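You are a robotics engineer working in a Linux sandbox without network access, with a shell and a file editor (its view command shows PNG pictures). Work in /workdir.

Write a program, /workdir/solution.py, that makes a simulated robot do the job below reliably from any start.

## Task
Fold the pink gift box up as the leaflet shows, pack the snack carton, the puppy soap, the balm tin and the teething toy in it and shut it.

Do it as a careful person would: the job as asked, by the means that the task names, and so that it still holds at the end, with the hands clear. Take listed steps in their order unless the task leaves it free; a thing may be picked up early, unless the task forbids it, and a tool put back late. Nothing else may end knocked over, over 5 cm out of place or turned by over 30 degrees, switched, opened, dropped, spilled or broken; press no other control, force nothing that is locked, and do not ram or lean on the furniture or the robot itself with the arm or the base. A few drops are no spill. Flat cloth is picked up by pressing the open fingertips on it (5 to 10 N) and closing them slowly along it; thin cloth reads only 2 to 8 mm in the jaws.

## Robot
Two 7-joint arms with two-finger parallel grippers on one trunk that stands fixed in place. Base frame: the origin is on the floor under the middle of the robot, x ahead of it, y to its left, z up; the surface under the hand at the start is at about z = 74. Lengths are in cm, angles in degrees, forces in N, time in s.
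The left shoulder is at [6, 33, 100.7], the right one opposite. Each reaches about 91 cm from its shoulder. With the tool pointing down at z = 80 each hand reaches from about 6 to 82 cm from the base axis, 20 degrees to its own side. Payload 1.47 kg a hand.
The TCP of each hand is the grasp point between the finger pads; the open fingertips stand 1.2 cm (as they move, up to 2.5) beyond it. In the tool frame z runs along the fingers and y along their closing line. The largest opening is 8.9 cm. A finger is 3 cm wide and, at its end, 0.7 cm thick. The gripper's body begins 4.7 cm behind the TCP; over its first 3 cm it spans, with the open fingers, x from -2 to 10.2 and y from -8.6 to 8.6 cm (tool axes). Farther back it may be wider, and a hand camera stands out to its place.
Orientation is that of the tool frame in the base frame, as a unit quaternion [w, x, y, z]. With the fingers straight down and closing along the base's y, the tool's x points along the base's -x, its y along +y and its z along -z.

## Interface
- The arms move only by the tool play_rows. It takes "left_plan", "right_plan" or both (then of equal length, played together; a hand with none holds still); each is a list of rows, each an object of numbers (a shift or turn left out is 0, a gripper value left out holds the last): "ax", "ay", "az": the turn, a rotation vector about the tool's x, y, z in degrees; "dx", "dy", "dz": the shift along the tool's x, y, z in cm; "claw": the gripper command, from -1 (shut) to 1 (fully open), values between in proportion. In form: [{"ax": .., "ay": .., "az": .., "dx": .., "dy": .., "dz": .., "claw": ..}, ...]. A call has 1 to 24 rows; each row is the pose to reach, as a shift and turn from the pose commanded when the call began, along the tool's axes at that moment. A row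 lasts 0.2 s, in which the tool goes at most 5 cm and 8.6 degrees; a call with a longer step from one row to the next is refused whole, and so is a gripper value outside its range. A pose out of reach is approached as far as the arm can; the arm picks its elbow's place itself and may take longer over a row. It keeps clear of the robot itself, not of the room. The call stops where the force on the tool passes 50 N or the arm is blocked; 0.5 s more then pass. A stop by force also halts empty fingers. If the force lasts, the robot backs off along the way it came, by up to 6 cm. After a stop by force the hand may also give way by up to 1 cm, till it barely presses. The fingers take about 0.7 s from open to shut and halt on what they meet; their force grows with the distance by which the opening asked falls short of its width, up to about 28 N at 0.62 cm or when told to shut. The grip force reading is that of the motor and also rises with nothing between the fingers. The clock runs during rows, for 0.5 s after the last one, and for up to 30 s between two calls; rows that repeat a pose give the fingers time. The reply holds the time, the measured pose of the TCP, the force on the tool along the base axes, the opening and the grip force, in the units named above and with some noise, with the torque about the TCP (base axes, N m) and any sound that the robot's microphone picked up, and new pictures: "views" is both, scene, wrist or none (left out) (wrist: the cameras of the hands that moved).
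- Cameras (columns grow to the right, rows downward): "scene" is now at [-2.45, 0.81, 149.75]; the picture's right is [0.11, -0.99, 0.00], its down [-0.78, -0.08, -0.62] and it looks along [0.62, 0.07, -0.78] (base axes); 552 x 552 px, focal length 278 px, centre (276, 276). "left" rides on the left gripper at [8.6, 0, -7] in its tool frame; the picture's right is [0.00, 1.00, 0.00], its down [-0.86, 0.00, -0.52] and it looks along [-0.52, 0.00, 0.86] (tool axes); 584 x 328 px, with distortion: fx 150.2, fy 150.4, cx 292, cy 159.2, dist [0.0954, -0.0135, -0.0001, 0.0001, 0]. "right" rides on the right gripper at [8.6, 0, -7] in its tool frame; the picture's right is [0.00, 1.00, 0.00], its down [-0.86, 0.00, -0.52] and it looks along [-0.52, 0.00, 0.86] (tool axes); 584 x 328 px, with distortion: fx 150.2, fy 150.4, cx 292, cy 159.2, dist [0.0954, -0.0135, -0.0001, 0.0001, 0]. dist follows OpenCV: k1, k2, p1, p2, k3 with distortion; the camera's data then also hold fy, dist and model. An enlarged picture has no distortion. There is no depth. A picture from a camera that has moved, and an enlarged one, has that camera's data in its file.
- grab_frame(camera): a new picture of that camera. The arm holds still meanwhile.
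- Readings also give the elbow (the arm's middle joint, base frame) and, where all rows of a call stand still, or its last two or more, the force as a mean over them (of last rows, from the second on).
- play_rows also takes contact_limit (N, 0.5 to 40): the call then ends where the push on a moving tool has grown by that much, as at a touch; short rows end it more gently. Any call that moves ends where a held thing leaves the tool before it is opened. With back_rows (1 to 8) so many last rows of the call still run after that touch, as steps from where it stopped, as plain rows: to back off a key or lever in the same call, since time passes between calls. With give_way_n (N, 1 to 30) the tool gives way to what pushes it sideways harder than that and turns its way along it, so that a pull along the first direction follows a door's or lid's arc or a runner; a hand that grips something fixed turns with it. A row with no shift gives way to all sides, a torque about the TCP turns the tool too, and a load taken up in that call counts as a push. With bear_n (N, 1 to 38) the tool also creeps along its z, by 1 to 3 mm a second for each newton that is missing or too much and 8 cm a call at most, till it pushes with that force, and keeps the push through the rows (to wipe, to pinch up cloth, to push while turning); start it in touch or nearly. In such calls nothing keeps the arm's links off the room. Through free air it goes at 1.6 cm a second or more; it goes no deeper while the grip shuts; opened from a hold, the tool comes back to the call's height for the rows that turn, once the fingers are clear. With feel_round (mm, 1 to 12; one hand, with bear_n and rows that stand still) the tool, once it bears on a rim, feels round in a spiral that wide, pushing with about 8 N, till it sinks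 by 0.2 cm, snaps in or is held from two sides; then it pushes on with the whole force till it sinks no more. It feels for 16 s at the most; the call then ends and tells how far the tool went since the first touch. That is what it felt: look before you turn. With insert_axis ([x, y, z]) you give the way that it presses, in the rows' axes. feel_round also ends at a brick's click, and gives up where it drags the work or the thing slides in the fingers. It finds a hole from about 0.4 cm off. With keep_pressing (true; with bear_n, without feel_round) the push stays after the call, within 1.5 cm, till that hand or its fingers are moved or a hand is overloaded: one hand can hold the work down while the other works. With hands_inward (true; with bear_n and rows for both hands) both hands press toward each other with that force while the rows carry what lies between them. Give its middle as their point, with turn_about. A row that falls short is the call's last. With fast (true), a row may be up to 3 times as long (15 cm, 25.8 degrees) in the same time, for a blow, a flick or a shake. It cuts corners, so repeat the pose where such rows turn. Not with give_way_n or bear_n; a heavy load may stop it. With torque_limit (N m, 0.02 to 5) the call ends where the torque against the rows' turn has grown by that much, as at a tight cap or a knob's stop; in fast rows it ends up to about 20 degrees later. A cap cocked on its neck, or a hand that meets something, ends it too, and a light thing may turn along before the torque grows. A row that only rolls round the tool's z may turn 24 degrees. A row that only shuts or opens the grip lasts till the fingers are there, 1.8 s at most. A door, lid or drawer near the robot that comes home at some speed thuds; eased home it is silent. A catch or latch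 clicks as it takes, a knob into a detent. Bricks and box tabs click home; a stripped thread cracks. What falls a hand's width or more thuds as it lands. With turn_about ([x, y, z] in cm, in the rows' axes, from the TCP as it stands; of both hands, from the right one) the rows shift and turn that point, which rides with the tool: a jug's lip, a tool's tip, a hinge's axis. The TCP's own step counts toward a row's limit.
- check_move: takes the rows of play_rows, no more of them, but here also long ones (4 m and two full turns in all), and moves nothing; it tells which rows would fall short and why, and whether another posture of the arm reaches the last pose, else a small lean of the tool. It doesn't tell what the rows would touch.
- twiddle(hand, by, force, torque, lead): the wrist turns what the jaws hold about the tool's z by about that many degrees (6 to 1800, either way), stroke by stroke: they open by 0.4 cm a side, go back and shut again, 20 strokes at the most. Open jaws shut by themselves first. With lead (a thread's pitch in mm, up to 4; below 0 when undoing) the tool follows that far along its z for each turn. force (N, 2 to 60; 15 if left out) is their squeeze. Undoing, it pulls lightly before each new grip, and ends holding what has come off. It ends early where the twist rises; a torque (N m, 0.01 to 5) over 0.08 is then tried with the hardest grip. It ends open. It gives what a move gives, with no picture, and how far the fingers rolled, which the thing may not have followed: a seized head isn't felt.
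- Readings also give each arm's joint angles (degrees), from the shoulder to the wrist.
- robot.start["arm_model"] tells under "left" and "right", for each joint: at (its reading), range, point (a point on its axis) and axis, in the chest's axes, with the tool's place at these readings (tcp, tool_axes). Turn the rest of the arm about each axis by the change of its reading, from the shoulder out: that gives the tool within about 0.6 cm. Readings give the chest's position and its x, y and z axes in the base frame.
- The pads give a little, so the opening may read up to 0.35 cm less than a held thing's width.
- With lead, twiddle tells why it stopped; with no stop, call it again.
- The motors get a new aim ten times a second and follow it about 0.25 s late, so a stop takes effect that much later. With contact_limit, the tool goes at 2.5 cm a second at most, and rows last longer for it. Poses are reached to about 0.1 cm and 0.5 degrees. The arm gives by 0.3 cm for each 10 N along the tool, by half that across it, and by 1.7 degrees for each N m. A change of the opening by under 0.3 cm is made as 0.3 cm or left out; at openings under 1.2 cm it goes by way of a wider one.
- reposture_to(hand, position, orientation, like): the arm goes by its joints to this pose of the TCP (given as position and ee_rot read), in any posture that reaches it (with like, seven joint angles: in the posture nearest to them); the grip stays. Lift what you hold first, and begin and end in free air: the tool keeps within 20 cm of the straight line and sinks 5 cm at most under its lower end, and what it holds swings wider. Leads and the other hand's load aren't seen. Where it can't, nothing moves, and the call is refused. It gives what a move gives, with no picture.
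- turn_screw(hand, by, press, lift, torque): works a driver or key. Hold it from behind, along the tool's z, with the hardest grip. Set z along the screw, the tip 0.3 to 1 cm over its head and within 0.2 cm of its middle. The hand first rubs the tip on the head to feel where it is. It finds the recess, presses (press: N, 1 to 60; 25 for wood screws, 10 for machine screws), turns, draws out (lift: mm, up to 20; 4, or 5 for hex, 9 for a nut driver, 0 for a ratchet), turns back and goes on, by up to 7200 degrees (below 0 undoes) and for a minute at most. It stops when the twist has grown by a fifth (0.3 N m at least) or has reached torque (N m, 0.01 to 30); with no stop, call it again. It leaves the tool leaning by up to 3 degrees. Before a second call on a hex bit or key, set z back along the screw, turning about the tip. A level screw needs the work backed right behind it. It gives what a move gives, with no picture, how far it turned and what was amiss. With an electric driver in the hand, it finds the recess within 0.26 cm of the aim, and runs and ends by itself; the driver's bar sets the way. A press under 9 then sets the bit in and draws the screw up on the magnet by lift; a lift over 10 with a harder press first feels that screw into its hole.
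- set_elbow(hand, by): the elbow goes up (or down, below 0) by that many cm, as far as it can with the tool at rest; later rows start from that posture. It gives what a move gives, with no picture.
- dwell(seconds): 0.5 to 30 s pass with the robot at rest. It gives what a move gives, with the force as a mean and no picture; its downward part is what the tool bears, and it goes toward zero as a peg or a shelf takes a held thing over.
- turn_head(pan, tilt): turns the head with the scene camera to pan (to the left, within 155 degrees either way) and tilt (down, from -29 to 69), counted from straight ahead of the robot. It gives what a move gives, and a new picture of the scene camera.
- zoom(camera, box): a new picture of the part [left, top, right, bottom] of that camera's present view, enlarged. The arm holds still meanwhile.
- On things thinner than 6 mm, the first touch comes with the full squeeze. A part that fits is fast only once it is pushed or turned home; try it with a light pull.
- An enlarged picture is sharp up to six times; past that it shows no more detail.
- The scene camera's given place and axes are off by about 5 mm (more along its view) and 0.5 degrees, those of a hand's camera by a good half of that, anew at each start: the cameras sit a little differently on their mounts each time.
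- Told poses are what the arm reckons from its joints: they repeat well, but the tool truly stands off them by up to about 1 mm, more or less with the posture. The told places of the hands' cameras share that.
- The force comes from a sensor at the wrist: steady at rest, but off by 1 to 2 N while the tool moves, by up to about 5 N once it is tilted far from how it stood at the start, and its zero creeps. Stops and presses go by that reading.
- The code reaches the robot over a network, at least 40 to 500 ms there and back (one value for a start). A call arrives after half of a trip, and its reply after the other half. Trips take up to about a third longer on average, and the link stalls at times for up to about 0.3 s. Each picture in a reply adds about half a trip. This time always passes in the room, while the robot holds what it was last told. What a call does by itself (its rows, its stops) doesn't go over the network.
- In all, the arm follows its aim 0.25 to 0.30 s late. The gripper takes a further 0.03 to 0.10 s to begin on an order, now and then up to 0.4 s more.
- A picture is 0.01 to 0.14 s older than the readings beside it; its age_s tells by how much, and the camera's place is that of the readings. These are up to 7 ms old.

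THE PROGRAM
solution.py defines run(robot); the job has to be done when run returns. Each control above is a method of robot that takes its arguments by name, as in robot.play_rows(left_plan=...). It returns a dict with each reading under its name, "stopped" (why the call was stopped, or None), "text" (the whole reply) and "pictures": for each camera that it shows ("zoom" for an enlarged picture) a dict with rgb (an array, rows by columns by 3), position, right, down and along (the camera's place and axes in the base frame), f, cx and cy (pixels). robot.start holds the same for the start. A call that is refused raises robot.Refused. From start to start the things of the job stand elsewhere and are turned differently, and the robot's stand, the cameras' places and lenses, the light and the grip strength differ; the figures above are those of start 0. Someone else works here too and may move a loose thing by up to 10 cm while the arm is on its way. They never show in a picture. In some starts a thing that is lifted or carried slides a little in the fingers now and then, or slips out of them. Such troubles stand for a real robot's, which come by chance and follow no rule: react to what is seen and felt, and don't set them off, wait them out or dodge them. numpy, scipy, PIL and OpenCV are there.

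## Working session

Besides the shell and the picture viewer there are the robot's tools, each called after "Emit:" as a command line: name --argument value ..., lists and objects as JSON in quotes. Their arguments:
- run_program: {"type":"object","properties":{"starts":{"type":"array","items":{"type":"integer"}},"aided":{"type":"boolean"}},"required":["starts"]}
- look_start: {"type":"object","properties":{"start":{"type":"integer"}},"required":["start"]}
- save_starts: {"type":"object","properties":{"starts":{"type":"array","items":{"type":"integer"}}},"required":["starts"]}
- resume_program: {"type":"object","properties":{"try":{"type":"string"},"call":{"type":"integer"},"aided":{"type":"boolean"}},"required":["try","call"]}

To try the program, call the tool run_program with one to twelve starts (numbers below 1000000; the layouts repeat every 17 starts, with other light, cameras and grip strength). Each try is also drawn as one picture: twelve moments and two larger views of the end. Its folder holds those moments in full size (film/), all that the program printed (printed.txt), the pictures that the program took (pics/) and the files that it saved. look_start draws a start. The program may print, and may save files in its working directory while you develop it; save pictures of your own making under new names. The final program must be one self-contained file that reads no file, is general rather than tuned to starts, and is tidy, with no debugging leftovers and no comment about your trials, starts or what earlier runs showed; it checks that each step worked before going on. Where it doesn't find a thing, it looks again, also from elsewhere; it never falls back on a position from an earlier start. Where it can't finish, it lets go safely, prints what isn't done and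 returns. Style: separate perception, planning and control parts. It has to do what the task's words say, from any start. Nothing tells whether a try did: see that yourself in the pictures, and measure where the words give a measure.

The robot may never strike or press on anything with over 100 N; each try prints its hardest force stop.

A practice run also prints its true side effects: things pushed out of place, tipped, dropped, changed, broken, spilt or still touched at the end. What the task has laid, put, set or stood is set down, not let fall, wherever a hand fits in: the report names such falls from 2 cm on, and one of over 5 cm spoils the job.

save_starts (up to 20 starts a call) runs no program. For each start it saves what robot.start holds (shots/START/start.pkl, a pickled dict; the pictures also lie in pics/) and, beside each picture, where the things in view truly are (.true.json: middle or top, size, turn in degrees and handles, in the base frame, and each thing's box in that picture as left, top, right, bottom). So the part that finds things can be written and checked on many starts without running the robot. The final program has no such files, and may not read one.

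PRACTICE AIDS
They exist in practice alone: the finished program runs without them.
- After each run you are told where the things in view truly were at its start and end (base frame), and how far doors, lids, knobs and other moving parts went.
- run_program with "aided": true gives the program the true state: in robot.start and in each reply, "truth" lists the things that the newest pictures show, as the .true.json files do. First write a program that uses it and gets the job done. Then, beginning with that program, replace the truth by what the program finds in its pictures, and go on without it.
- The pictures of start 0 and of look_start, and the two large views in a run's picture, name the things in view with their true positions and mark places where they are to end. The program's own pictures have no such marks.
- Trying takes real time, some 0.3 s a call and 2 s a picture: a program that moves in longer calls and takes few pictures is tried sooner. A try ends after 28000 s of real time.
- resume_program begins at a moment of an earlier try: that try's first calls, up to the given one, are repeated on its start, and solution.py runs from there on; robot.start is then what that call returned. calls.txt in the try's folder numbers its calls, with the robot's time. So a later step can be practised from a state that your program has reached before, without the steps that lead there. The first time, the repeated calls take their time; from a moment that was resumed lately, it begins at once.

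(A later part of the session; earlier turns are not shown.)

Emit:
run_program --starts '[58,67,69,74,77,76,68,73]' --aided true

```text
start 58: the program ran to its end; ended at 796 s after 373 calls; force stops 0; side effects: none; picture: runs/061_start58/film.png
truly, at the start (base frame, cm): pink gift box middle [57.5, 24.4, 74.1], turned -43.0 degrees; snack carton middle [60.7, -16.8, 75.8], turned 67.0 degrees; pink gift box inside top [57.8, 24.6, 74.3], turned -43.0 degrees; puppy soap middle [52.9, -17.8, 75.7], turned 74.0 degrees; balm tin middle [65.7, -22.9, 75.7], turned 70.0 degrees; teething toy middle [73.0, -21.6, 75.7], turned 75.0 degrees; pink gift box front wall middle [51.5, 18.0, 74.1], turned to 0.0 degrees (shut 90.0, open 0.0); pink gift box left front ear middle [43.5, 25.7, 74.1], turned to -0.0 degrees (shut 90.0, open 0.0); pink gift box right front ear middle [59.6, 10.4, 74.1], turned to -0.0 degrees (shut 90.0, open 0.0); pink gift box left outer wall middle [48.9, 32.4, 74.1], turned to -0.0 degrees (shut 90.0, open 0.0); pink gift box left wall top middle [46.6, 34.7, 74.1], turned to 0.0 degrees (shut 90.0, open 0.0); pink gift box right outer wall middle [66.0, 16.3, 74.1], turned to -0.0 degrees (shut 90.0, open 0.0); pink gift box left inner wall middle [44.3, 36.8, 74.1], turned to 0.0 degrees (shut 90.0, open 0.0); pink gift box right wall top middle [68.4, 14.0, 74.1], turned to 0.0 degrees (shut 90.0, open 0.0); pink gift box back wall middle [63.5, 30.8, 74.1], turned to -0.0 degrees (shut 90.0, open 0.0); pink gift box right inner wall middle [70.7, 11.9, 74.1], turned to 0.0 degrees (shut 90.0, open 0.0)
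truly, at the end (base frame, cm): pink gift box middle [47.6, 14.0, 74.1], turned -92.0 degrees; snack carton middle [49.6, 10.2, 75.3], turned 177.0 degrees; pink gift box inside top [48.0, 14.0, 74.3], turned -92.0 degrees; puppy soap middle [51.4, 17.4, 75.2], turned 87.0 degrees; balm tin middle [46.8, 18.3, 75.2], turned 97.0 degrees; teething toy middle [44.2, 11.5, 75.2], turned 88.0 degrees; pink gift box left wall top middle [47.9, 22.5, 79.9], turned to 94.4 degrees (shut 90.0, open 0.0); pink gift box left front ear middle [44.6, 22.7, 76.9], turned to 89.5 degrees (shut 90.0, open 0.0); pink gift box left outer wall middle [47.9, 22.9, 77.1], turned to 89.6 degrees (shut 90.0, open 0.0); pink gift box left lid wing middle [47.9, 21.7, 77.7], turned to 91.3 degrees (shut 90.0, open 0.0); pink gift box left inner wall middle [47.9, 22.2, 77.0], turned to 85.8 degrees (shut 90.0, open 0.0); pink gift box right wall top middle [47.2, 5.5, 79.9], turned to 93.9 degrees (shut 90.0, open 0.0); pink gift box left back ear middle [51.2, 22.4, 76.9], turned to 89.5 degrees (shut 90.0, open 0.0); pink gift box right outer wall middle [47.2, 5.2, 77.1], turned to 89.6 degrees (shut 90.0, open 0.0); pink gift box right front ear middle [44.0, 5.6, 76.9], turned to 89.5 degrees (shut 90.0, open 0.0); pink gift box right inner wall middle [47.3, 5.9, 77.1], turned to 86.2 degrees (shut 90.0, open 0.0)
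truly, parts that move: pink gift box front wall turns from 90 (shut) to 0 (open) degrees: 0 at the start, -0.2 to 151.6 on the way, 89.8 at the end; pink gift box left front ear turns from 90 (shut) to 0 (open) degrees: -0 at the start, -47.7 to 152.8 on the way, 89.5 at the end; pink gift box right front ear turns from 90 (shut) to 0 (open) degrees: -0 at the start, -47.7 to 152.3 on the way, 89.5 at the end; pink gift box left outer wall turns from 90 (shut) to 0 (open) degrees: -0 at the start, -0 to 90.5 on the way, 89.6 at the end; pink gift box left wall top turns from 90 (shut) to 0 (open) degrees: 0 at the start, 0 to 129.4 on the way, 94.4 at the end; pink gift box right outer wall turns from 90 (shut) to 0 (open) degrees: -0 at the start, -0 to 90.5 on the way, 89.6 at the end; pink gift box left inner wall turns from 90 (shut) to 0 (open) degrees: 0 at the start, 0 to 109.1 on the way, 85.8 at the end; pink gift box right wall top turns from 90 (shut) to 0 (open) degrees: 0 at the start, -0.4 to 126.8 on the way, 93.9 at the end
The gift box is folded, packed and shut.

start 67: the program ran to its end; ended at 217 s after 110 calls; force stops 0; side effects: none; picture: runs/061_start67/film.png
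truly, at the start (base frame, cm): pink gift box middle [58.9, 27.9, 74.1], turned -104.0 degrees; snack carton middle [58.5, -15.0, 75.8], turned -108.0 degrees; pink gift box inside top [59.2, 27.8, 74.3], turned -104.0 degrees; puppy soap middle [66.1, -13.4, 75.7], turned -101.0 degrees; balm tin middle [52.9, -9.3, 75.7], turned -105.0 degrees; teething toy middle [45.8, -11.3, 75.7], turned -100.0 degrees; pink gift box front wall middle [50.3, 30.0, 74.1], turned to 0.0 degrees (shut 90.0, open 0.0); gift goods board middle [56.0, -12.7, 74.6], turned -105.0 degrees; pink gift box left front ear middle [53.0, 40.8, 74.1], turned to -0.0 degrees (shut 90.0, open 0.0); pink gift box right front ear middle [47.8, 19.2, 74.1], turned to -0.0 degrees (shut 90.0, open 0.0); pink gift box left outer wall middle [61.6, 39.4, 74.1], turned to -0.0 degrees (shut 90.0, open 0.0); pink gift box right outer wall middle [56.1, 16.5, 74.1], turned to -0.0 degrees (shut 90.0, open 0.0); pink gift box left wall top middle [62.4, 42.5, 74.1], turned to 0.0 degrees (shut 90.0, open 0.0); pink gift box right wall top middle [55.3, 13.4, 74.1], turned to 0.0 degrees (shut 90.0, open 0.0); pink gift box back wall middle [67.4, 25.9, 74.1], turned to -0.0 degrees (shut 90.0, open 0.0); pink gift box left inner wall middle [63.1, 45.6, 74.1], turned to 0.0 degrees (shut 90.0, open 0.0)
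truly, at the end (base frame, cm): pink gift box middle [42.1, 25.2, 74.2], turned -91.0 degrees; snack carton middle [58.5, -15.0, 75.8], turned -108.0 degrees; pink gift box inside top [42.5, 25.2, 74.3], turned -91.0 degrees; puppy soap middle [66.1, -13.4, 75.7], turned -101.0 degrees; balm tin middle [52.9, -9.3, 75.7], turned -105.0 degrees; teething toy middle [45.8, -11.3, 75.7], turned -100.0 degrees; pink gift box tuck flap middle [53.8, 25.0, 93.1], turned to 1.2 degrees (shut 90.0, open 0.0); pink gift box left lid wing middle [51.5, 34.9, 85.3], turned to 0.0 degrees (shut 90.0, open 0.0); pink gift box lid middle [51.3, 25.0, 85.2], turned to -1.6 degrees (shut 90.0, open 0.0); pink gift box right lid wing middle [51.2, 15.2, 85.3], turned to 0.0 degrees (shut 90.0, open 0.0); pink gift box left back ear middle [49.7, 36.0, 76.6], turned to -18.6 degrees (shut 90.0, open 0.0); pink gift box back wall middle [48.8, 25.1, 77.0], turned to 73.9 degrees (shut 90.0, open 0.0); pink gift box left outer wall middle [42.3, 36.9, 74.2], turned to 0.0 degrees (shut 90.0, open 0.0); pink gift box left wall top middle [42.4, 40.2, 74.2], turned to -0.0 degrees (shut 90.0, open 0.0); pink gift box left front ear middle [33.6, 36.5, 74.1], turned to -0.0 degrees (shut 90.0, open 0.0); pink gift box left inner wall middle [42.4, 43.4, 74.2], turned to -0.0 degrees (shut 90.0, open 0.0)
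truly, parts that move: pink gift box front wall turns from 90 (shut) to 0 (open) degrees: 0 at the start, -0.2 to 0 on the way, -0.2 at the end; pink gift box left front ear turns from 90 (shut) to 0 (open) degrees: -0 at the start, -0 to -0 on the way, -0 at the end; pink gift box right front ear turns from 90 (shut) to 0 (open) degrees: -0 at the start, -0 to -0 on the way, 0 at the end; pink gift box left outer wall turns from 90 (shut) to 0 (open) degrees: -0 at the start, -0 to -0 on the way, 0 at the end; pink gift box right outer wall turns from 90 (shut) to 0 (open) degrees: -0 at the start, -0 to 0.1 on the way, 0.1 at the end; pink gift box left wall top turns from 90 (shut) to 0 (open) degrees: 0 at the start, 0 to 0 on the way, -0 at the end; pink gift box right wall top turns from 90 (shut) to 0 (open) degrees: 0 at the start, -0.4 to 0 on the way, -0.4 at the end; pink gift box back wall turns from 90 (shut) to 0 (open) degrees: -0 at the start, -0.8 to 153.3 on the way, 73.9 at the end
Not done: fold the box up, pack the goods, shut the box (could not fold the front wall).

start 69: the program ran to its end; ended at 932 s after 412 calls; force stops 0; side effects: none; picture: runs/061_start69/film.png
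truly, at the start (base frame, cm): pink gift box middle [65.4, 27.5, 74.1], turned 42.0 degrees; snack carton middle [74.3, -18.3, 75.8], turned -79.0 degrees; pink gift box inside top [65.1, 27.8, 74.3], turned 42.0 degrees; puppy soap middle [80.2, -13.2, 75.7], turned -72.0 degrees; balm tin middle [66.7, -16.2, 75.7], turned -76.0 degrees; teething toy middle [61.5, -21.3, 75.7], turned -71.0 degrees; pink gift box left back ear middle [51.3, 26.6, 74.1], turned to 0.0 degrees (shut 90.0, open 0.0); pink gift box left lid wing middle [46.4, 34.1, 74.1], turned to 0.0 degrees (shut 90.0, open 0.0); pink gift box left inner wall middle [51.8, 15.4, 74.1], turned to 0.0 degrees (shut 90.0, open 0.0); pink gift box left wall top middle [54.2, 17.6, 74.1], turned to 0.0 degrees (shut 90.0, open 0.0); pink gift box left outer wall middle [56.6, 19.7, 74.1], turned to -0.0 degrees (shut 90.0, open 0.0); pink gift box back wall middle [59.5, 34.1, 74.1], turned to -0.0 degrees (shut 90.0, open 0.0); pink gift box lid middle [53.8, 40.6, 74.1], turned to -0.0 degrees (shut 90.0, open 0.0); pink gift box left front ear middle [62.8, 13.7, 74.1], turned to -0.0 degrees (shut 90.0, open 0.0); pink gift box tuck flap middle [48.3, 46.7, 74.1], turned to 0.0 degrees (shut 90.0, open 0.0); gift goods board middle [71.0, -17.6, 74.6], turned -76.0 degrees
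truly, at the end (base frame, cm): pink gift box middle [57.9, 13.8, 74.1], turned -92.0 degrees; snack carton middle [59.9, 10.0, 75.3], turned -2.0 degrees; pink gift box inside top [58.3, 13.8, 74.3], turned -92.0 degrees; puppy soap middle [61.5, 17.2, 75.2], turned -94.0 degrees; balm tin middle [57.2, 18.2, 75.2], turned -58.0 degrees; teething toy middle [54.8, 11.2, 75.2], turned 87.0 degrees; pink gift box left wall top middle [58.1, 22.3, 79.9], turned to 94.2 degrees (shut 90.0, open 0.0); pink gift box left front ear middle [54.8, 22.4, 76.9], turned to 89.5 degrees (shut 90.0, open 0.0); pink gift box left lid wing middle [58.1, 21.4, 77.8], turned to 91.7 degrees (shut 90.0, open 0.0); pink gift box left outer wall middle [58.1, 22.6, 77.1], turned to 89.6 degrees (shut 90.0, open 0.0); pink gift box left inner wall middle [58.1, 22.0, 77.0], turned to 86.0 degrees (shut 90.0, open 0.0); pink gift box right wall top middle [57.6, 5.3, 79.9], turned to 93.8 degrees (shut 90.0, open 0.0); pink gift box left back ear middle [61.4, 22.2, 76.9], turned to 89.5 degrees (shut 90.0, open 0.0); pink gift box right outer wall middle [57.6, 4.9, 77.1], turned to 89.6 degrees (shut 90.0, open 0.0); pink gift box right front ear middle [54.3, 5.4, 76.9], turned to 89.5 degrees (shut 90.0, open 0.0); pink gift box right inner wall middle [57.6, 5.6, 77.1], turned to 86.3 degrees (shut 90.0, open 0.0)
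truly, parts that move: pink gift box left back ear turns from 90 (shut) to 0 (open) degrees: 0 at the start, -41.9 to 148.1 on the way, 89.5 at the end; pink gift box left lid wing turns from 90 (shut) to 0 (open) degrees: 0 at the start, 0 to 172 on the way, 91.7 at the end; pink gift box left inner wall turns from 90 (shut) to 0 (open) degrees: 0 at the start, 0 to 110 on the way, 86 at the end; pink gift box left wall top turns from 90 (shut) to 0 (open) degrees: 0 at the start, 0 to 129.1 on the way, 94.2 at the end; pink gift box left outer wall turns from 90 (shut) to 0 (open) degrees: -0 at the start, -0 to 90.4 on the way, 89.6 at the end; pink gift box back wall turns from 90 (shut) to 0 (open) degrees: -0 at the start, -1 to 151.6 on the way, 90.8 at the end; pink gift box lid turns from 90 (shut) to 0 (open) degrees: -0 at the start, -2.4 to 89.8 on the way, 89.8 at the end; pink gift box left front ear turns from 90 (shut) to 0 (open) degrees: -0 at the start, -49.6 to 151.9 on the way, 89.5 at the end
The gift box is folded, packed and shut.

start 74: the program ran to its end; ended at 371 s after 188 calls; force stops 1, the hardest at 118 N; side effects: none; picture: runs/061_start74/film.png
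truly, at the start (base frame, cm): pink gift box middle [61.0, 19.5, 74.1], turned -139.0 degrees; snack carton middle [67.0, -24.9, 75.8], turned -105.0 degrees; pink gift box inside top [61.2, 19.2, 74.3], turned -139.0 degrees; puppy soap middle [74.6, -22.9, 75.7], turned -98.0 degrees; balm tin middle [61.2, -19.7, 75.7], turned -102.0 degrees; teething toy middle [54.2, -22.0, 75.7], turned -97.0 degrees; pink gift box right front ear middle [46.9, 18.8, 74.1], turned to -0.0 degrees (shut 90.0, open 0.0); pink gift box right wall top middle [49.6, 9.7, 74.1], turned to 0.0 degrees (shut 90.0, open 0.0); pink gift box right inner wall middle [47.2, 7.6, 74.1], turned to 0.0 degrees (shut 90.0, open 0.0); pink gift box right outer wall middle [52.1, 11.8, 74.1], turned to -0.0 degrees (shut 90.0, open 0.0); gift goods board middle [64.4, -22.9, 74.6], turned -102.0 degrees; pink gift box front wall middle [55.2, 26.1, 74.1], turned to 0.0 degrees (shut 90.0, open 0.0); pink gift box right back ear middle [58.2, 5.7, 74.1], turned to 0.0 degrees (shut 90.0, open 0.0); pink gift box back wall middle [66.7, 12.8, 74.1], turned to -0.0 degrees (shut 90.0, open 0.0); pink gift box left front ear middle [63.7, 33.3, 74.1], turned to -0.0 degrees (shut 90.0, open 0.0); pink gift box right lid wing middle [65.0, -0.3, 74.1], turned to 0.0 degrees (shut 90.0, open 0.0)
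truly, at the end (base frame, cm): pink gift box middle [43.3, 19.0, 74.2], turned -80.0 degrees; snack carton middle [67.0, -24.9, 75.8], turned -105.0 degrees; pink gift box inside top [43.7, 19.0, 74.3], turned -80.0 degrees; puppy soap middle [74.6, -22.9, 75.7], turned -98.0 degrees; balm tin middle [61.2, -19.7, 75.7], turned -102.0 degrees; teething toy middle [54.2, -22.0, 75.7], turned -97.0 degrees; pink gift box left lid wing middle [48.4, 29.8, 85.8], turned to -0.4 degrees (shut 90.0, open 0.0); pink gift box right lid wing middle [51.7, 10.4, 85.8], turned to 0.1 degrees (shut 90.0, open 0.0); pink gift box left inner wall middle [40.3, 36.9, 74.2], turned to 0.2 degrees (shut 90.0, open 0.0); pink gift box right inner wall middle [46.3, 1.0, 74.2], turned to 0.1 degrees (shut 90.0, open 0.0); pink gift box left wall top middle [40.8, 33.7, 74.2], turned to 0.2 degrees (shut 90.0, open 0.0); pink gift box right wall top middle [45.8, 4.2, 74.2], turned to 0.1 degrees (shut 90.0, open 0.0); pink gift box left front ear middle [33.8, 28.6, 76.2], turned to 0.7 degrees (shut 90.0, open 0.0); pink gift box tuck flap middle [50.7, 20.2, 93.9], turned to -0.1 degrees (shut 90.0, open 0.0); pink gift box left back ear middle [49.0, 30.7, 76.8], turned to -32.8 degrees (shut 90.0, open 0.0); pink gift box left outer wall middle [41.4, 30.5, 74.2], turned to 0.0 degrees (shut 90.0, open 0.0)
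truly, parts that move: pink gift box right front ear turns from 90 (shut) to 0 (open) degrees: -0 at the start, -0.9 to 152.8 on the way, 91.4 at the end; pink gift box right wall top turns from 90 (shut) to 0 (open) degrees: 0 at the start, -0.4 to 2.3 on the way, 0.1 at the end; pink gift box right inner wall turns from 90 (shut) to 0 (open) degrees: 0 at the start, 0 to 1.2 on the way, 0.1 at the end; pink gift box right outer wall turns from 90 (shut) to 0 (open) degrees: -0 at the start, -0 to 5.2 on the way, -0 at the end; pink gift box front wall turns from 90 (shut) to 0 (open) degrees: 0 at the start, -0.1 to 101.7 on the way, 47.7 at the end; pink gift box right back ear turns from 90 (shut) to 0 (open) degrees: 0 at the start, -61 to 151.7 on the way, 90.3 at the end; pink gift box back wall turns from 90 (shut) to 0 (open) degrees: -0 at the start, -0.7 to 156.9 on the way, 85.3 at the end; pink gift box left front ear turns from 90 (shut) to 0 (open) degrees: -0 at the start, -0 to 0.7 on the way, 0.7 at the end
Not done: fold the box up, pack the goods, shut the box (could not bring the box back into place).

start 77: the program ran to its end; ended at 954 s after 383 calls; force stops 0; side effects: none; picture: runs/061_start77/film.png
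truly, at the start (base frame, cm): pink gift box middle [49.4, 33.3, 74.1], turned -90.0 degrees; snack carton middle [69.6, -18.5, 75.8], turned -154.0 degrees; pink gift box inside top [49.8, 33.3, 74.3], turned -90.0 degrees; puppy soap middle [76.1, -23.0, 75.7], turned -147.0 degrees; balm tin middle [69.9, -10.7, 75.7], turned -151.0 degrees; teething toy middle [63.6, -6.8, 75.7], turned -146.0 degrees; pink gift box right front ear middle [40.7, 22.2, 74.1], turned to -0.0 degrees (shut 90.0, open 0.0); pink gift box front wall middle [40.7, 33.3, 74.1], turned to -0.0 degrees (shut 90.0, open 0.0); pink gift box right outer wall middle [49.4, 21.5, 74.1], turned to -0.0 degrees (shut 90.0, open 0.0); pink gift box right wall top middle [49.4, 18.3, 74.1], turned to 0.0 degrees (shut 90.0, open 0.0); pink gift box right inner wall middle [49.4, 15.1, 74.1], turned to 0.0 degrees (shut 90.0, open 0.0); pink gift box right back ear middle [58.1, 22.1, 74.1], turned to 0.0 degrees (shut 90.0, open 0.0); pink gift box back wall middle [58.3, 33.2, 74.1], turned to -0.0 degrees (shut 90.0, open 0.0); pink gift box left front ear middle [40.8, 44.4, 74.1], turned to -0.0 degrees (shut 90.0, open 0.0); pink gift box left outer wall middle [49.5, 45.0, 74.1], turned to -0.0 degrees (shut 90.0, open 0.0); pink gift box left wall top middle [49.5, 48.3, 74.1], turned to 0.0 degrees (shut 90.0, open 0.0)
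truly, at the end (base frame, cm): pink gift box middle [48.1, 14.0, 74.1], turned -91.0 degrees; snack carton middle [49.9, 10.4, 75.3], turned -2.0 degrees; pink gift box inside top [48.5, 14.0, 74.3], turned -91.0 degrees; puppy soap middle [51.8, 17.7, 75.2], turned -93.0 degrees; balm tin middle [47.2, 18.6, 75.2], turned -134.0 degrees; teething toy middle [44.7, 11.6, 75.2], turned -91.0 degrees; pink gift box left wall top middle [48.3, 22.5, 79.9], turned to 93.9 degrees (shut 90.0, open 0.0); pink gift box left front ear middle [45.0, 22.6, 76.9], turned to 89.5 degrees (shut 90.0, open 0.0); pink gift box left outer wall middle [48.3, 22.9, 77.1], turned to 89.6 degrees (shut 90.0, open 0.0); pink gift box left lid wing middle [48.2, 21.6, 77.8], turned to 93.6 degrees (shut 90.0, open 0.0); pink gift box left inner wall middle [48.3, 22.2, 77.1], turned to 86.2 degrees (shut 90.0, open 0.0); pink gift box right wall top middle [47.9, 5.5, 79.9], turned to 93.8 degrees (shut 90.0, open 0.0); pink gift box left back ear middle [51.5, 22.5, 76.9], turned to 89.5 degrees (shut 90.0, open 0.0); pink gift box right outer wall middle [47.9, 5.2, 77.1], turned to 89.6 degrees (shut 90.0, open 0.0); pink gift box right front ear middle [44.6, 5.6, 76.9], turned to 89.5 degrees (shut 90.0, open 0.0); pink gift box right inner wall middle [47.9, 5.9, 77.1], turned to 86.2 degrees (shut 90.0, open 0.0)
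truly, parts that move: pink gift box right front ear turns from 90 (shut) to 0 (open) degrees: -0 at the start, -50.1 to 152.3 on the way, 89.5 at the end; pink gift box front wall turns from 90 (shut) to 0 (open) degrees: -0 at the start, -0.1 to 152.3 on the way, 89.5 at the end; pink gift box right outer wall turns from 90 (shut) to 0 (open) degrees: -0 at the start, -0 to 90.5 on the way, 89.6 at the end; pink gift box right wall top turns from 90 (shut) to 0 (open) degrees: 0 at the start, -0.4 to 127.2 on the way, 93.8 at the end; pink gift box right inner wall turns from 90 (shut) to 0 (open) degrees: 0 at the start, 0 to 109.9 on the way, 86.2 at the end; pink gift box right back ear turns from 90 (shut) to 0 (open) degrees: 0 at the start, -45.4 to 149.5 on the way, 89.5 at the end; pink gift box back wall turns from 90 (shut) to 0 (open) degrees: -0 at the start, -0.8 to 152.5 on the way, 90.9 at the end; pink gift box left front ear turns from 90 (shut) to 0 (open) degrees: -0 at the start, -50.1 to 153.8 on the way, 89.5 at the end
The gift box is folded, packed and shut.

start 76: the program ran to its end; ended at 949 s after 369 calls; force stops 0; side effects: none; picture: runs/061_start76/film.png
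truly, at the start (base frame, cm): pink gift box middle [55.8, 30.2, 74.1], turned -82.0 degrees; snack carton middle [62.1, -10.0, 75.8], turned 46.0 degrees; pink gift box inside top [56.2, 30.3, 74.3], turned -82.0 degrees; puppy soap middle [54.5, -8.1, 75.7], turned 53.0 degrees; balm tin middle [64.6, -17.5, 75.7], turned 49.0 degrees; teething toy middle [71.9, -18.9, 75.7], turned 54.0 degrees; pink gift box front wall middle [47.1, 29.1, 74.1], turned to 0.0 degrees (shut 90.0, open 0.0); pink gift box left front ear middle [45.7, 40.1, 74.1], turned to -0.0 degrees (shut 90.0, open 0.0); pink gift box right front ear middle [48.7, 18.1, 74.1], turned to -0.0 degrees (shut 90.0, open 0.0); pink gift box left outer wall middle [54.2, 41.9, 74.1], turned to -0.0 degrees (shut 90.0, open 0.0); pink gift box right outer wall middle [57.4, 18.6, 74.1], turned to -0.0 degrees (shut 90.0, open 0.0); pink gift box left wall top middle [53.8, 45.1, 74.1], turned to 0.0 degrees (shut 90.0, open 0.0); pink gift box right wall top middle [57.8, 15.4, 74.1], turned to 0.0 degrees (shut 90.0, open 0.0); pink gift box back wall middle [64.5, 31.4, 74.1], turned to -0.0 degrees (shut 90.0, open 0.0); pink gift box left inner wall middle [53.4, 48.2, 74.1], turned to 0.0 degrees (shut 90.0, open 0.0); pink gift box right inner wall middle [58.2, 12.2, 74.1], turned to 0.0 degrees (shut 90.0, open 0.0)
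truly, at the end (base frame, cm): pink gift box middle [47.4, 14.8, 74.1], turned -92.0 degrees; snack carton middle [49.4, 11.4, 75.3], turned 178.0 degrees; pink gift box inside top [47.8, 14.8, 74.3], turned -92.0 degrees; puppy soap middle [51.1, 18.2, 75.2], turned 86.0 degrees; balm tin middle [46.9, 19.2, 75.2], turned 72.0 degrees; teething toy middle [44.0, 12.4, 75.2], turned 87.0 degrees; pink gift box left wall top middle [47.7, 23.4, 79.9], turned to 94.4 degrees (shut 90.0, open 0.0); pink gift box left front ear middle [44.4, 23.5, 77.0], turned to 89.5 degrees (shut 90.0, open 0.0); pink gift box left outer wall middle [47.7, 23.7, 77.1], turned to 89.6 degrees (shut 90.0, open 0.0); pink gift box left lid wing middle [47.7, 22.4, 77.6], turned to 93.0 degrees (shut 90.0, open 0.0); pink gift box left inner wall middle [47.7, 23.0, 77.0], turned to 85.7 degrees (shut 90.0, open 0.0); pink gift box right wall top middle [47.1, 6.3, 79.9], turned to 93.8 degrees (shut 90.0, open 0.0); pink gift box left back ear middle [50.9, 23.2, 76.9], turned to 89.5 degrees (shut 90.0, open 0.0); pink gift box right outer wall middle [47.0, 6.0, 77.1], turned to 89.6 degrees (shut 90.0, open 0.0); pink gift box right front ear middle [43.7, 6.5, 77.0], turned to 89.5 degrees (shut 90.0, open 0.0); pink gift box right inner wall middle [47.1, 6.7, 77.1], turned to 86.3 degrees (shut 90.0, open 0.0)
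truly, parts that move: pink gift box front wall turns from 90 (shut) to 0 (open) degrees: 0 at the start, -0.1 to 152.2 on the way, 89.3 at the end; pink gift box left front ear turns from 90 (shut) to 0 (open) degrees: -0 at the start, -49.8 to 152.4 on the way, 89.5 at the end; pink gift box right front ear turns from 90 (shut) to 0 (open) degrees: -0 at the start, -49.8 to 154.1 on the way, 89.5 at the end; pink gift box left outer wall turns from 90 (shut) to 0 (open) degrees: -0 at the start, -0 to 90.5 on the way, 89.6 at the end; pink gift box right outer wall turns from 90 (shut) to 0 (open) degrees: -0 at the start, -0 to 90.5 on the way, 89.6 at the end; pink gift box left wall top turns from 90 (shut) to 0 (open) degrees: 0 at the start, 0 to 127.5 on the way, 94.4 at the end; pink gift box right wall top turns from 90 (shut) to 0 (open) degrees: 0 at the start, -0.4 to 129.8 on the way, 93.8 at the end; pink gift box back wall turns from 90 (shut) to 0 (open) degrees: -0 at the start, -0.8 to 152.6 on the way, 91.1 at the end
The gift box is folded, packed and shut.

start 68: the program ran to its end; ended at 843 s after 396 calls; force stops 0; side effects: none; picture: runs/061_start68/film.png
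truly, at the start (base frame, cm): pink gift box middle [60.6, 31.4, 74.1], turned -80.0 degrees; snack carton middle [70.1, -13.2, 75.8], turned 137.0 degrees; pink gift box inside top [61.0, 31.4, 74.3], turned -80.0 degrees; puppy soap middle [68.3, -20.8, 75.7], turned 144.0 degrees; balm tin middle [77.6, -10.6, 75.7], turned 140.0 degrees; teething toy middle [78.9, -3.3, 75.7], turned 145.0 degrees; pink gift box front wall middle [52.0, 29.8, 74.1], turned to 0.0 degrees (shut 90.0, open 0.0); pink gift box right front ear middle [54.0, 18.9, 74.1], turned to -0.0 degrees (shut 90.0, open 0.0); pink gift box left front ear middle [50.1, 40.8, 74.1], turned to -0.0 degrees (shut 90.0, open 0.0); pink gift box right outer wall middle [62.6, 19.8, 74.1], turned to -0.0 degrees (shut 90.0, open 0.0); pink gift box right wall top middle [63.2, 16.6, 74.1], turned to 0.0 degrees (shut 90.0, open 0.0); pink gift box left outer wall middle [58.6, 42.9, 74.1], turned to -0.0 degrees (shut 90.0, open 0.0); pink gift box right inner wall middle [63.8, 13.5, 74.1], turned to 0.0 degrees (shut 90.0, open 0.0); gift goods board middle [73.2, -11.8, 74.6], turned 140.0 degrees; pink gift box left wall top middle [58.0, 46.1, 74.1], turned to 0.0 degrees (shut 90.0, open 0.0); pink gift box back wall middle [69.3, 32.9, 74.1], turned to -0.0 degrees (shut 90.0, open 0.0)
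truly, at the end (base frame, cm): pink gift box middle [52.7, 14.0, 74.1], turned -92.0 degrees; snack carton middle [54.6, 10.3, 75.3], turned 176.0 degrees; pink gift box inside top [53.1, 13.9, 74.3], turned -92.0 degrees; puppy soap middle [56.5, 17.3, 75.2], turned 87.0 degrees; balm tin middle [51.9, 18.2, 75.2], turned 157.0 degrees; pink gift box left wall top middle [53.1, 22.5, 79.9], turned to 94.3 degrees (shut 90.0, open 0.0); pink gift box left front ear middle [49.8, 22.6, 77.0], turned to 89.5 degrees (shut 90.0, open 0.0); pink gift box left lid wing middle [52.9, 21.6, 77.9], turned to 92.3 degrees (shut 90.0, open 0.0); pink gift box left outer wall middle [53.1, 22.8, 77.1], turned to 89.6 degrees (shut 90.0, open 0.0); pink gift box left inner wall middle [53.1, 22.1, 77.0], turned to 85.9 degrees (shut 90.0, open 0.0); pink gift box right wall top middle [52.4, 5.4, 79.9], turned to 93.9 degrees (shut 90.0, open 0.0); pink gift box left back ear middle [56.3, 22.3, 76.9], turned to 89.5 degrees (shut 90.0, open 0.0); pink gift box right outer wall middle [52.4, 5.1, 77.1], turned to 89.6 degrees (shut 90.0, open 0.0); pink gift box right front ear middle [49.1, 5.6, 77.0], turned to 89.5 degrees (shut 90.0, open 0.0); pink gift box right inner wall middle [52.4, 5.8, 77.1], turned to 86.2 degrees (shut 90.0, open 0.0); pink gift box right lid wing middle [52.4, 6.3, 77.9], turned to 91.8 degrees (shut 90.0, open 0.0)
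truly, parts that move: pink gift box front wall turns from 90 (shut) to 0 (open) degrees: 0 at the start, -0.1 to 151.8 on the way, 89.3 at the end; pink gift box right front ear turns from 90 (shut) to 0 (open) degrees: -0 at the start, -48.4 to 152.3 on the way, 89.5 at the end; pink gift box left front ear turns from 90 (shut) to 0 (open) degrees: -0 at the start, -48.4 to 152.6 on the way, 89.5 at the end; pink gift box right outer wall turns from 90 (shut) to 0 (open) degrees: -0 at the start, -0 to 90.5 on the way, 89.6 at the end; pink gift box right wall top turns from 90 (shut) to 0 (open) degrees: 0 at the start, -0.4 to 125.7 on the way, 93.9 at the end; pink gift box left outer wall turns from 90 (shut) to 0 (open) degrees: -0 at the start, -0 to 90.4 on the way, 89.6 at the end; pink gift box right inner wall turns from 90 (shut) to 0 (open) degrees: 0 at the start, 0 to 109.5 on the way, 86.2 at the end; pink gift box left wall top turns from 90 (shut) to 0 (open) degrees: 0 at the start, 0 to 129.5 on the way, 94.3 at the end
The gift box is folded, packed and shut.

start 73: the program ran to its end; ended at 854 s after 385 calls; force stops 0; side effects: none; picture: runs/061_start73/film.png
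truly, at the start (base frame, cm): pink gift box middle [55.5, 22.3, 74.1], turned -88.0 degrees; snack carton middle [59.9, -24.0, 75.8], turned -159.0 degrees; pink gift box inside top [55.9, 22.3, 74.3], turned -88.0 degrees; puppy soap middle [65.9, -29.1, 75.7], turned -152.0 degrees; balm tin middle [60.9, -16.2, 75.7], turned -156.0 degrees; teething toy middle [54.9, -11.8, 75.7], turned -151.0 degrees; pink gift box front wall middle [46.7, 21.9, 74.1], turned to 0.0 degrees (shut 90.0, open 0.0); pink gift box right front ear middle [47.3, 10.8, 74.1], turned to -0.0 degrees (shut 90.0, open 0.0); pink gift box left front ear middle [46.4, 33.0, 74.1], turned to -0.0 degrees (shut 90.0, open 0.0); pink gift box right outer wall middle [56.0, 10.6, 74.1], turned to -0.0 degrees (shut 90.0, open 0.0); pink gift box left outer wall middle [55.0, 34.0, 74.1], turned to -0.0 degrees (shut 90.0, open 0.0); pink gift box right wall top middle [56.1, 7.3, 74.1], turned to 0.0 degrees (shut 90.0, open 0.0); pink gift box back wall middle [64.3, 22.7, 74.1], turned to -0.0 degrees (shut 90.0, open 0.0); pink gift box left wall top middle [54.9, 37.3, 74.1], turned to 0.0 degrees (shut 90.0, open 0.0); pink gift box right inner wall middle [56.3, 4.2, 74.1], turned to 0.0 degrees (shut 90.0, open 0.0); pink gift box right back ear middle [64.6, 11.6, 74.1], turned to 0.0 degrees (shut 90.0, open 0.0)
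truly, at the end (base frame, cm): pink gift box middle [47.8, 14.0, 74.1], turned -92.0 degrees; snack carton middle [49.8, 10.1, 75.3], turned -2.0 degrees; pink gift box inside top [48.2, 14.0, 74.3], turned -92.0 degrees; puppy soap middle [51.5, 17.3, 75.2], turned -94.0 degrees; balm tin middle [47.0, 18.2, 75.2], turned -137.0 degrees; teething toy middle [44.4, 11.4, 75.2], turned -92.0 degrees; pink gift box left wall top middle [48.1, 22.5, 79.9], turned to 94.2 degrees (shut 90.0, open 0.0); pink gift box left front ear middle [44.8, 22.6, 76.9], turned to 89.5 degrees (shut 90.0, open 0.0); pink gift box left lid wing middle [48.0, 21.6, 77.8], turned to 92.1 degrees (shut 90.0, open 0.0); pink gift box left outer wall middle [48.1, 22.8, 77.1], turned to 89.6 degrees (shut 90.0, open 0.0); pink gift box left inner wall middle [48.1, 22.2, 77.0], turned to 86.0 degrees (shut 90.0, open 0.0); pink gift box right wall top middle [47.5, 5.5, 79.9], turned to 93.8 degrees (shut 90.0, open 0.0); pink gift box left back ear middle [51.4, 22.4, 76.9], turned to 89.5 degrees (shut 90.0, open 0.0); pink gift box right outer wall middle [47.5, 5.1, 77.1], turned to 89.6 degrees (shut 90.0, open 0.0); pink gift box right front ear middle [44.2, 5.6, 76.9], turned to 89.5 degrees (shut 90.0, open 0.0); pink gift box right inner wall middle [47.5, 5.8, 77.1], turned to 86.3 degrees (shut 90.0, open 0.0)
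truly, parts that move: pink gift box front wall turns from 90 (shut) to 0 (open) degrees: 0 at the start, -0.1 to 152.3 on the way, 89.4 at the end; pink gift box right front ear turns from 90 (shut) to 0 (open) degrees: -0 at the start, -50.4 to 150.8 on the way, 89.5 at the end; pink gift box left front ear turns from 90 (shut) to 0 (open) degrees: -0 at the start, -50.4 to 153.2 on the way, 89.5 at the end; pink gift box right outer wall turns from 90 (shut) to 0 (open) degrees: -0 at the start, -0 to 90.5 on the way, 89.6 at the end; pink gift box left outer wall turns from 90 (shut) to 0 (open) degrees: -0 at the start, -0 to 90.4 on the way, 89.6 at the end; pink gift box right wall top turns from 90 (shut) to 0 (open) degrees: 0 at the start, -0.4 to 126.4 on the way, 93.8 at the end; pink gift box back wall turns from 90 (shut) to 0 (open) degrees: -0 at the start, -0.7 to 150.8 on the way, 90.9 at the end; pink gift box left wall top turns from 90 (shut) to 0 (open) degrees: 0 at the start, 0 to 127.7 on the way, 94.2 at the end
The gift box is folded, packed and shut.
```

```bash
cd /workdir && tmp/sm 061 | cut -c1-170; echo; awk '{n=($1=="#")?$2:$1} n+0>=66 && n+0<=100' runs/061_start67/detail.txt | cut -c1-190
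```

```text
== 061_start58
edge 39.8 -89.8 work [41.81 18.01] e(-0.27 0.37 -0.2) back=9 flap=-5 back=90 front=91 Rbe=88 Rfe=90 Lbe=89 Lfe=92 back=90   Lw=93  Rw=92 
PRINT The gift box is folded, packed and shut. 
END calls 373 t 796.2 
== 061_start67
edge 39.6 -90.0 work [41.6 25. ] e(-0.38 0.07 0.2) back=10 flap=-5 back=92 
86 set_front_wall.travel right hand out of reach: row 11 (row 11: the arm would meet the other a 
87 set_front_wall right hand out of reach: row 1 (row 1: the arm would meet the other arm; short front=0 front=0 front=0 
PRINT Not done: fold the box up, pack the goods, shut the box (could not fold the front wall). 
END calls 110 t 216.9 
== 061_start68
edge 44.8 -90.2 work [46.79 17.99] e(-0.12 -0.33 -0.3) back=9 flap=-5 back=88 front=91 Rbe=89 Rfe=90 Lbe=90 Lfe=92 back=88   Lw=94  Rw=93 
PRINT The gift box is folded, packed and shut. 
END calls 396 t 843.2 
== 061_start69
edge 50.0 -90.2 work [51.99 17.99] e(0.06 -0.44 -0.7) back=9 back=33 back=90 front=91 Rbe=89 Rfe=89 Lbe=89 Lfe=91 back=90   Lw=93  Rw=93 
PRINT The gift box is folded, packed and shut. 
END calls 412 t 931.5 
== 061_start73
edge 39.8 -90.0 work [41.8 18. ] e(-0.25 -0.12 0.3) back=9 flap=-4 back=90 front=91 Rbe=88 Rfe=89 Lbe=88 Lfe=93 back=90   Lw=93  Rw=92 
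PRINT The gift box is folded, packed and shut. 
END calls 385 t 854.4 
== 061_start74
edge 40.3 -90.6 work [42.28 17.98] e(0.30 -0.40 -0.9) back=9 flap=-4 back=96 
78 hold.hover.track.measure NOFIT scene 0.68 e(0.26 -0.09 -1.1) 
80 hold.hover 0.4 0.8 -4.2 e(0.26 -0.08 -1.0) 0.69 lid=-6/4 Lw=0/7 
81 hold row 3 (left hand): the force on the tool passed its limit at 118 N (the readings are from after the stop) 
96 set_front_wall.track.measure NOFIT scene 0.30 e(-1.49 0.35 -12.6) Rfe=-28 Rbe=86 Rfe=99 
136 realign.fetch.bring_box.track.measure NOFIT scene 0.71 e(-1.23 -0.16 -0.2) 
142 realign.fetch.bring_box.pinch_front.hover.track.measure NOFIT scene 0.65 e(-0.89 -0.22 2.7) 
144 realign.fetch.bring_box.pinch_front.hover -0.7 0.9 11.5 e(-0.89 -0.22 2.7) 0.65 front=121/49 Rfe=99/91 Rw=5/0 
148 realign.fetch.bring_box.pinch_front.hover -0.4 0.9 11.6 e(-0.86 -0.50 2.8) 0.65 front=121/49 back=80/87 lid=6/-0 Lfe=6/1 Rfe=9 
153 realign.fetch.bring_box -0.4 1.0 11.3 e(-0.76 -0.45 2.5) 0.70 front=119/48 back=79/86 lid=7/-0 Rfe=99/91 Rw=6/0 
162 realign.fetch.bring_box -0.8 -0.0 9.5 e(-1.41 -0.20 0.7) 0.67 front=121/48 back=69/86 lid=16/-0 Rfe=99/91 
168 realign.fetch.bring_box.pinch_front.hover -0.4 0.4 12.7 e(-0.98 -0.60 3.9) 0.61 front=121/48 back=76/86 lid=10/-0 Rfe=99/91 Rw 
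173 realign.fetch.bring_box -0.4 0.4 12.6 e(-0.87 -0.56 2.8) 0.62 front=119/48 back=77/85 lid=8/-0 Rfe=99/91 Rw=7/0 
182 realign.fetch.bring_box -0.8 -0.1 9.6 e(-1.40 -0.20 -0.2) 0.68 front=121/48 back=68/85 lid=17/-0 Rfe=99/91 
PRINT Not done: fold the box up, pack the goods, shut the box (could not bring the box back into place). 
END calls 188 t 370.8 
== 061_start76
edge 38.9 -89.4 work [40.92 18.52] e(-1.15 0.94 0.1) back=9 flap=-5 back=91 front=91 Rbe=89 Rfe=90 Lbe=89 Lfe=92 back=91   Lw=94  Rw=94 
PRINT The gift box is folded, packed and shut. 
END calls 369 t 948.6 
== 061_start77
edge 39.4 -90.0 work [41.4 18. ] e(-0.53 -0.04 -0.4) back=9 flap=-5 back=91 front=91 Rbe=89 Rfe=90 Lbe=89 Lfe=93 back=91   
229 pack.is_packed.sight carton box [3.49 2.61] e [ 1.03 -0.01] 0 
273 pack.is_packed.sight tin box [-4.31 -0.5 ] e [1.02 0.35] -62 
286 pack.lay.carry row 20 (right hand): the held thing left the tool 
327 fold_wing -0.3 0.2 -1.6 e(0.02 0.26 -0.6) 0.93 Lw=95/160  
358 fold_wing -0.5 0.3 -1.2 e(-0.01 0.38 -0.2) 0.89 Rw=92/162 
364 shut_lid.back_up -0.4 0.2 -0.7 e(0.06 0.26 0.3) 0.98 
PRINT The gift box is folded, packed and shut. 
END calls 383 t 953.9 

66 set_back_wall.hold R F0,0,-0 w4.97 box(41.9,24.9,74.2 y-92 t0) |51,25,-5,123,59,21,84
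67 set_back_wall.hold R F-3,-4,27 w5.21 box(42.0,25.0,74.2 y-92 t0) |50,25,-5,123,59,22,84
# 68 set_back_wall.hold 0.1 0.0 -2.2 e(0.01 -0.09 -0.2) 1.00 flap=-4/1
69 set_back_wall L F-0,0,-1 w0.00 lid=8 |-47,-20,25,146,41,75,-46
70 set_back_wall L F0,-0,1 w0.00 back=128 lid=1 |-45,15,42,134,13,43,-15
71 set_back_wall L F4,-3,21 w0.00 back=143 Lbe=-11 Rbe=-11 |-48,10,45,142,22,33,-24
# 71 set_back_wall left SHORT 1.2 cm 1 deg [-49.  11.  46. 142.  22.  34. -24.]
72 set_back_wall dwell box(41.9,25.0,74.2 y-92 t0) back=153 Lbe=-48 Rbe=-48
73 set_back_wall L F-0,0,-1 w0.00 Rbe=-25 back=127 |-46,-18,39,143,32,66,-29
74 set_back_wall L F-1,1,-3 w0.00 Lbe=-25 |-44,22,29,107,39,76,-35
# 75 set_back_wall 0.0 -0.1 -1.8 e(0.02 -0.05 0.2) 1.00 back=92/127
76  L F-1,0,-2 w0.00 back=92 |-51,32,26,92,31,87,-37
77 park.travel L F-0,0,-0 w0.00 |-50,-5,13,133,14,62,13
78 hold.hover.travel L F-1,1,-0 w0.00 |-38,-10,31,144,37,55,55
# 79 hold.hover 0.0 -0.1 -1.8 e(0.03 -0.04 0.2) 1.00
80 hold L F-0,0,-0 w0.00 back=78 |-35,11,32,143,35,34,53
81 hold L F-4,-2,28 w0.00 box(42.0,25.0,74.1 y-92 t0) |-35,11,32,144,35,33,53
# 82 hold 0.0 -0.1 -1.8 e(-0.07 -0.05 0.2) 1.00
83 park R F0,-0,-0 w4.87 |54,16,-10,125,46,28,97
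# 83 park stopped in row 3 (right hand): the held thing left the tool
84 park R F-0,-0,-0 w4.87 |55,9,-13,123,36,34,106
85 park.travel R F0,0,-0 w0.00 |54,-6,-13,139,15,37,91
86 set_front_wall.travel R F-0,0,0 w0.00 |79,22,-5,113,-38,45,115
# 86 set_front_wall.travel right hand out of reach, approached as far as the arm can: row 11 (row 11: the arm would meet the other arm; short by 2.0 cm and 7.0 degrees)
87 set_front_wall R F-0,0,0 w0.00 |79,22,-5,113,-38,45,115
# 87 set_front_wall right hand out of reach, approached as far as the arm can: row 1 (row 1: the arm would meet the other arm; short by 3.0 cm and 5.0 degrees)
88 set_front_wall R F-0,0,1 w0.00 |79,22,-5,113,-38,45,115
# 88 set_front_wall right hand out of reach, approached as far as the arm can: row 1 (row 1: the arm would meet the other arm; short by 0.5 cm and 1.0 degrees)
89 set_front_wall R F-0,-1,0 w0.00 |80,16,-2,112,-35,53,112
90 set_front_wall.park.travel R F-0,0,-0 w0.00 |55,-2,-13,142,19,30,87
# 91 set_front_wall 0.0 -0.1 -1.8 e(-0.06 -0.04 0.2) 1.00 front=0/-0
92 set_front_wall.travel R F-0,0,0 w0.00 |82,23,-9,114,-37,43,114
# 92 set_front_wall.travel right hand out of reach, approached as far as the arm can: row 11 (row 11: the arm would meet the other arm; short by 1.9 cm and 6.0 degrees)
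93 set_front_wall R F0,-0,0 w0.00 |82,23,-9,114,-38,43,114
# 93 set_front_wall right hand out of reach, approached as far as the arm can: row 1 (row 1: the arm would meet the other arm; short by 2.6 cm and 4.0 degrees)
94 set_front_wall R F0,0,0 w0.00 |82,23,-9,114,-38,43,114
# 94 set_front_wall right hand out of reach, approached as far as the arm can: row 1 (row 1: the arm would meet the other arm; short by 0.4 cm and 0.0 degrees)
95 set_front_wall R F0,0,0 w0.00 |90,17,-14,113,-32,50,110
96 set_front_wall.park.travel R F0,0,0 w0.00 |65,-2,-23,141,19,31,88
# 97 set_front_wall 0.0 -0.0 -1.9 e(-0.05 -0.03 0.1) 1.00 front=0/-0
98 set_front_wall.travel R F0,0,0 w0.00 |91,24,-18,114,-33,42,112
# 98 set_front_wall.travel right hand out of reach, approached as far as the arm can: row 11 (row 11: the arm would meet the other arm; short by 2.0 cm and 7.0 degrees)
99 set_front_wall R F0,0,0 w0.00 |91,24,-18,114,-33,42,112
# 99 set_front_wall right hand out of reach, approached as far as the arm can: row 1 (row 1: the arm would meet the other arm; short by 2.9 cm and 4.0 degrees)
100 set_front_wall R F0,0,0 w0.00 |91,24,-18,114,-33,42,112
# 100 set_front_wall right hand out of reach, approached as far as the arm can: row 1 (row 1: the arm would meet the other arm; short by 0.4 cm and 1.0 degrees)
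```

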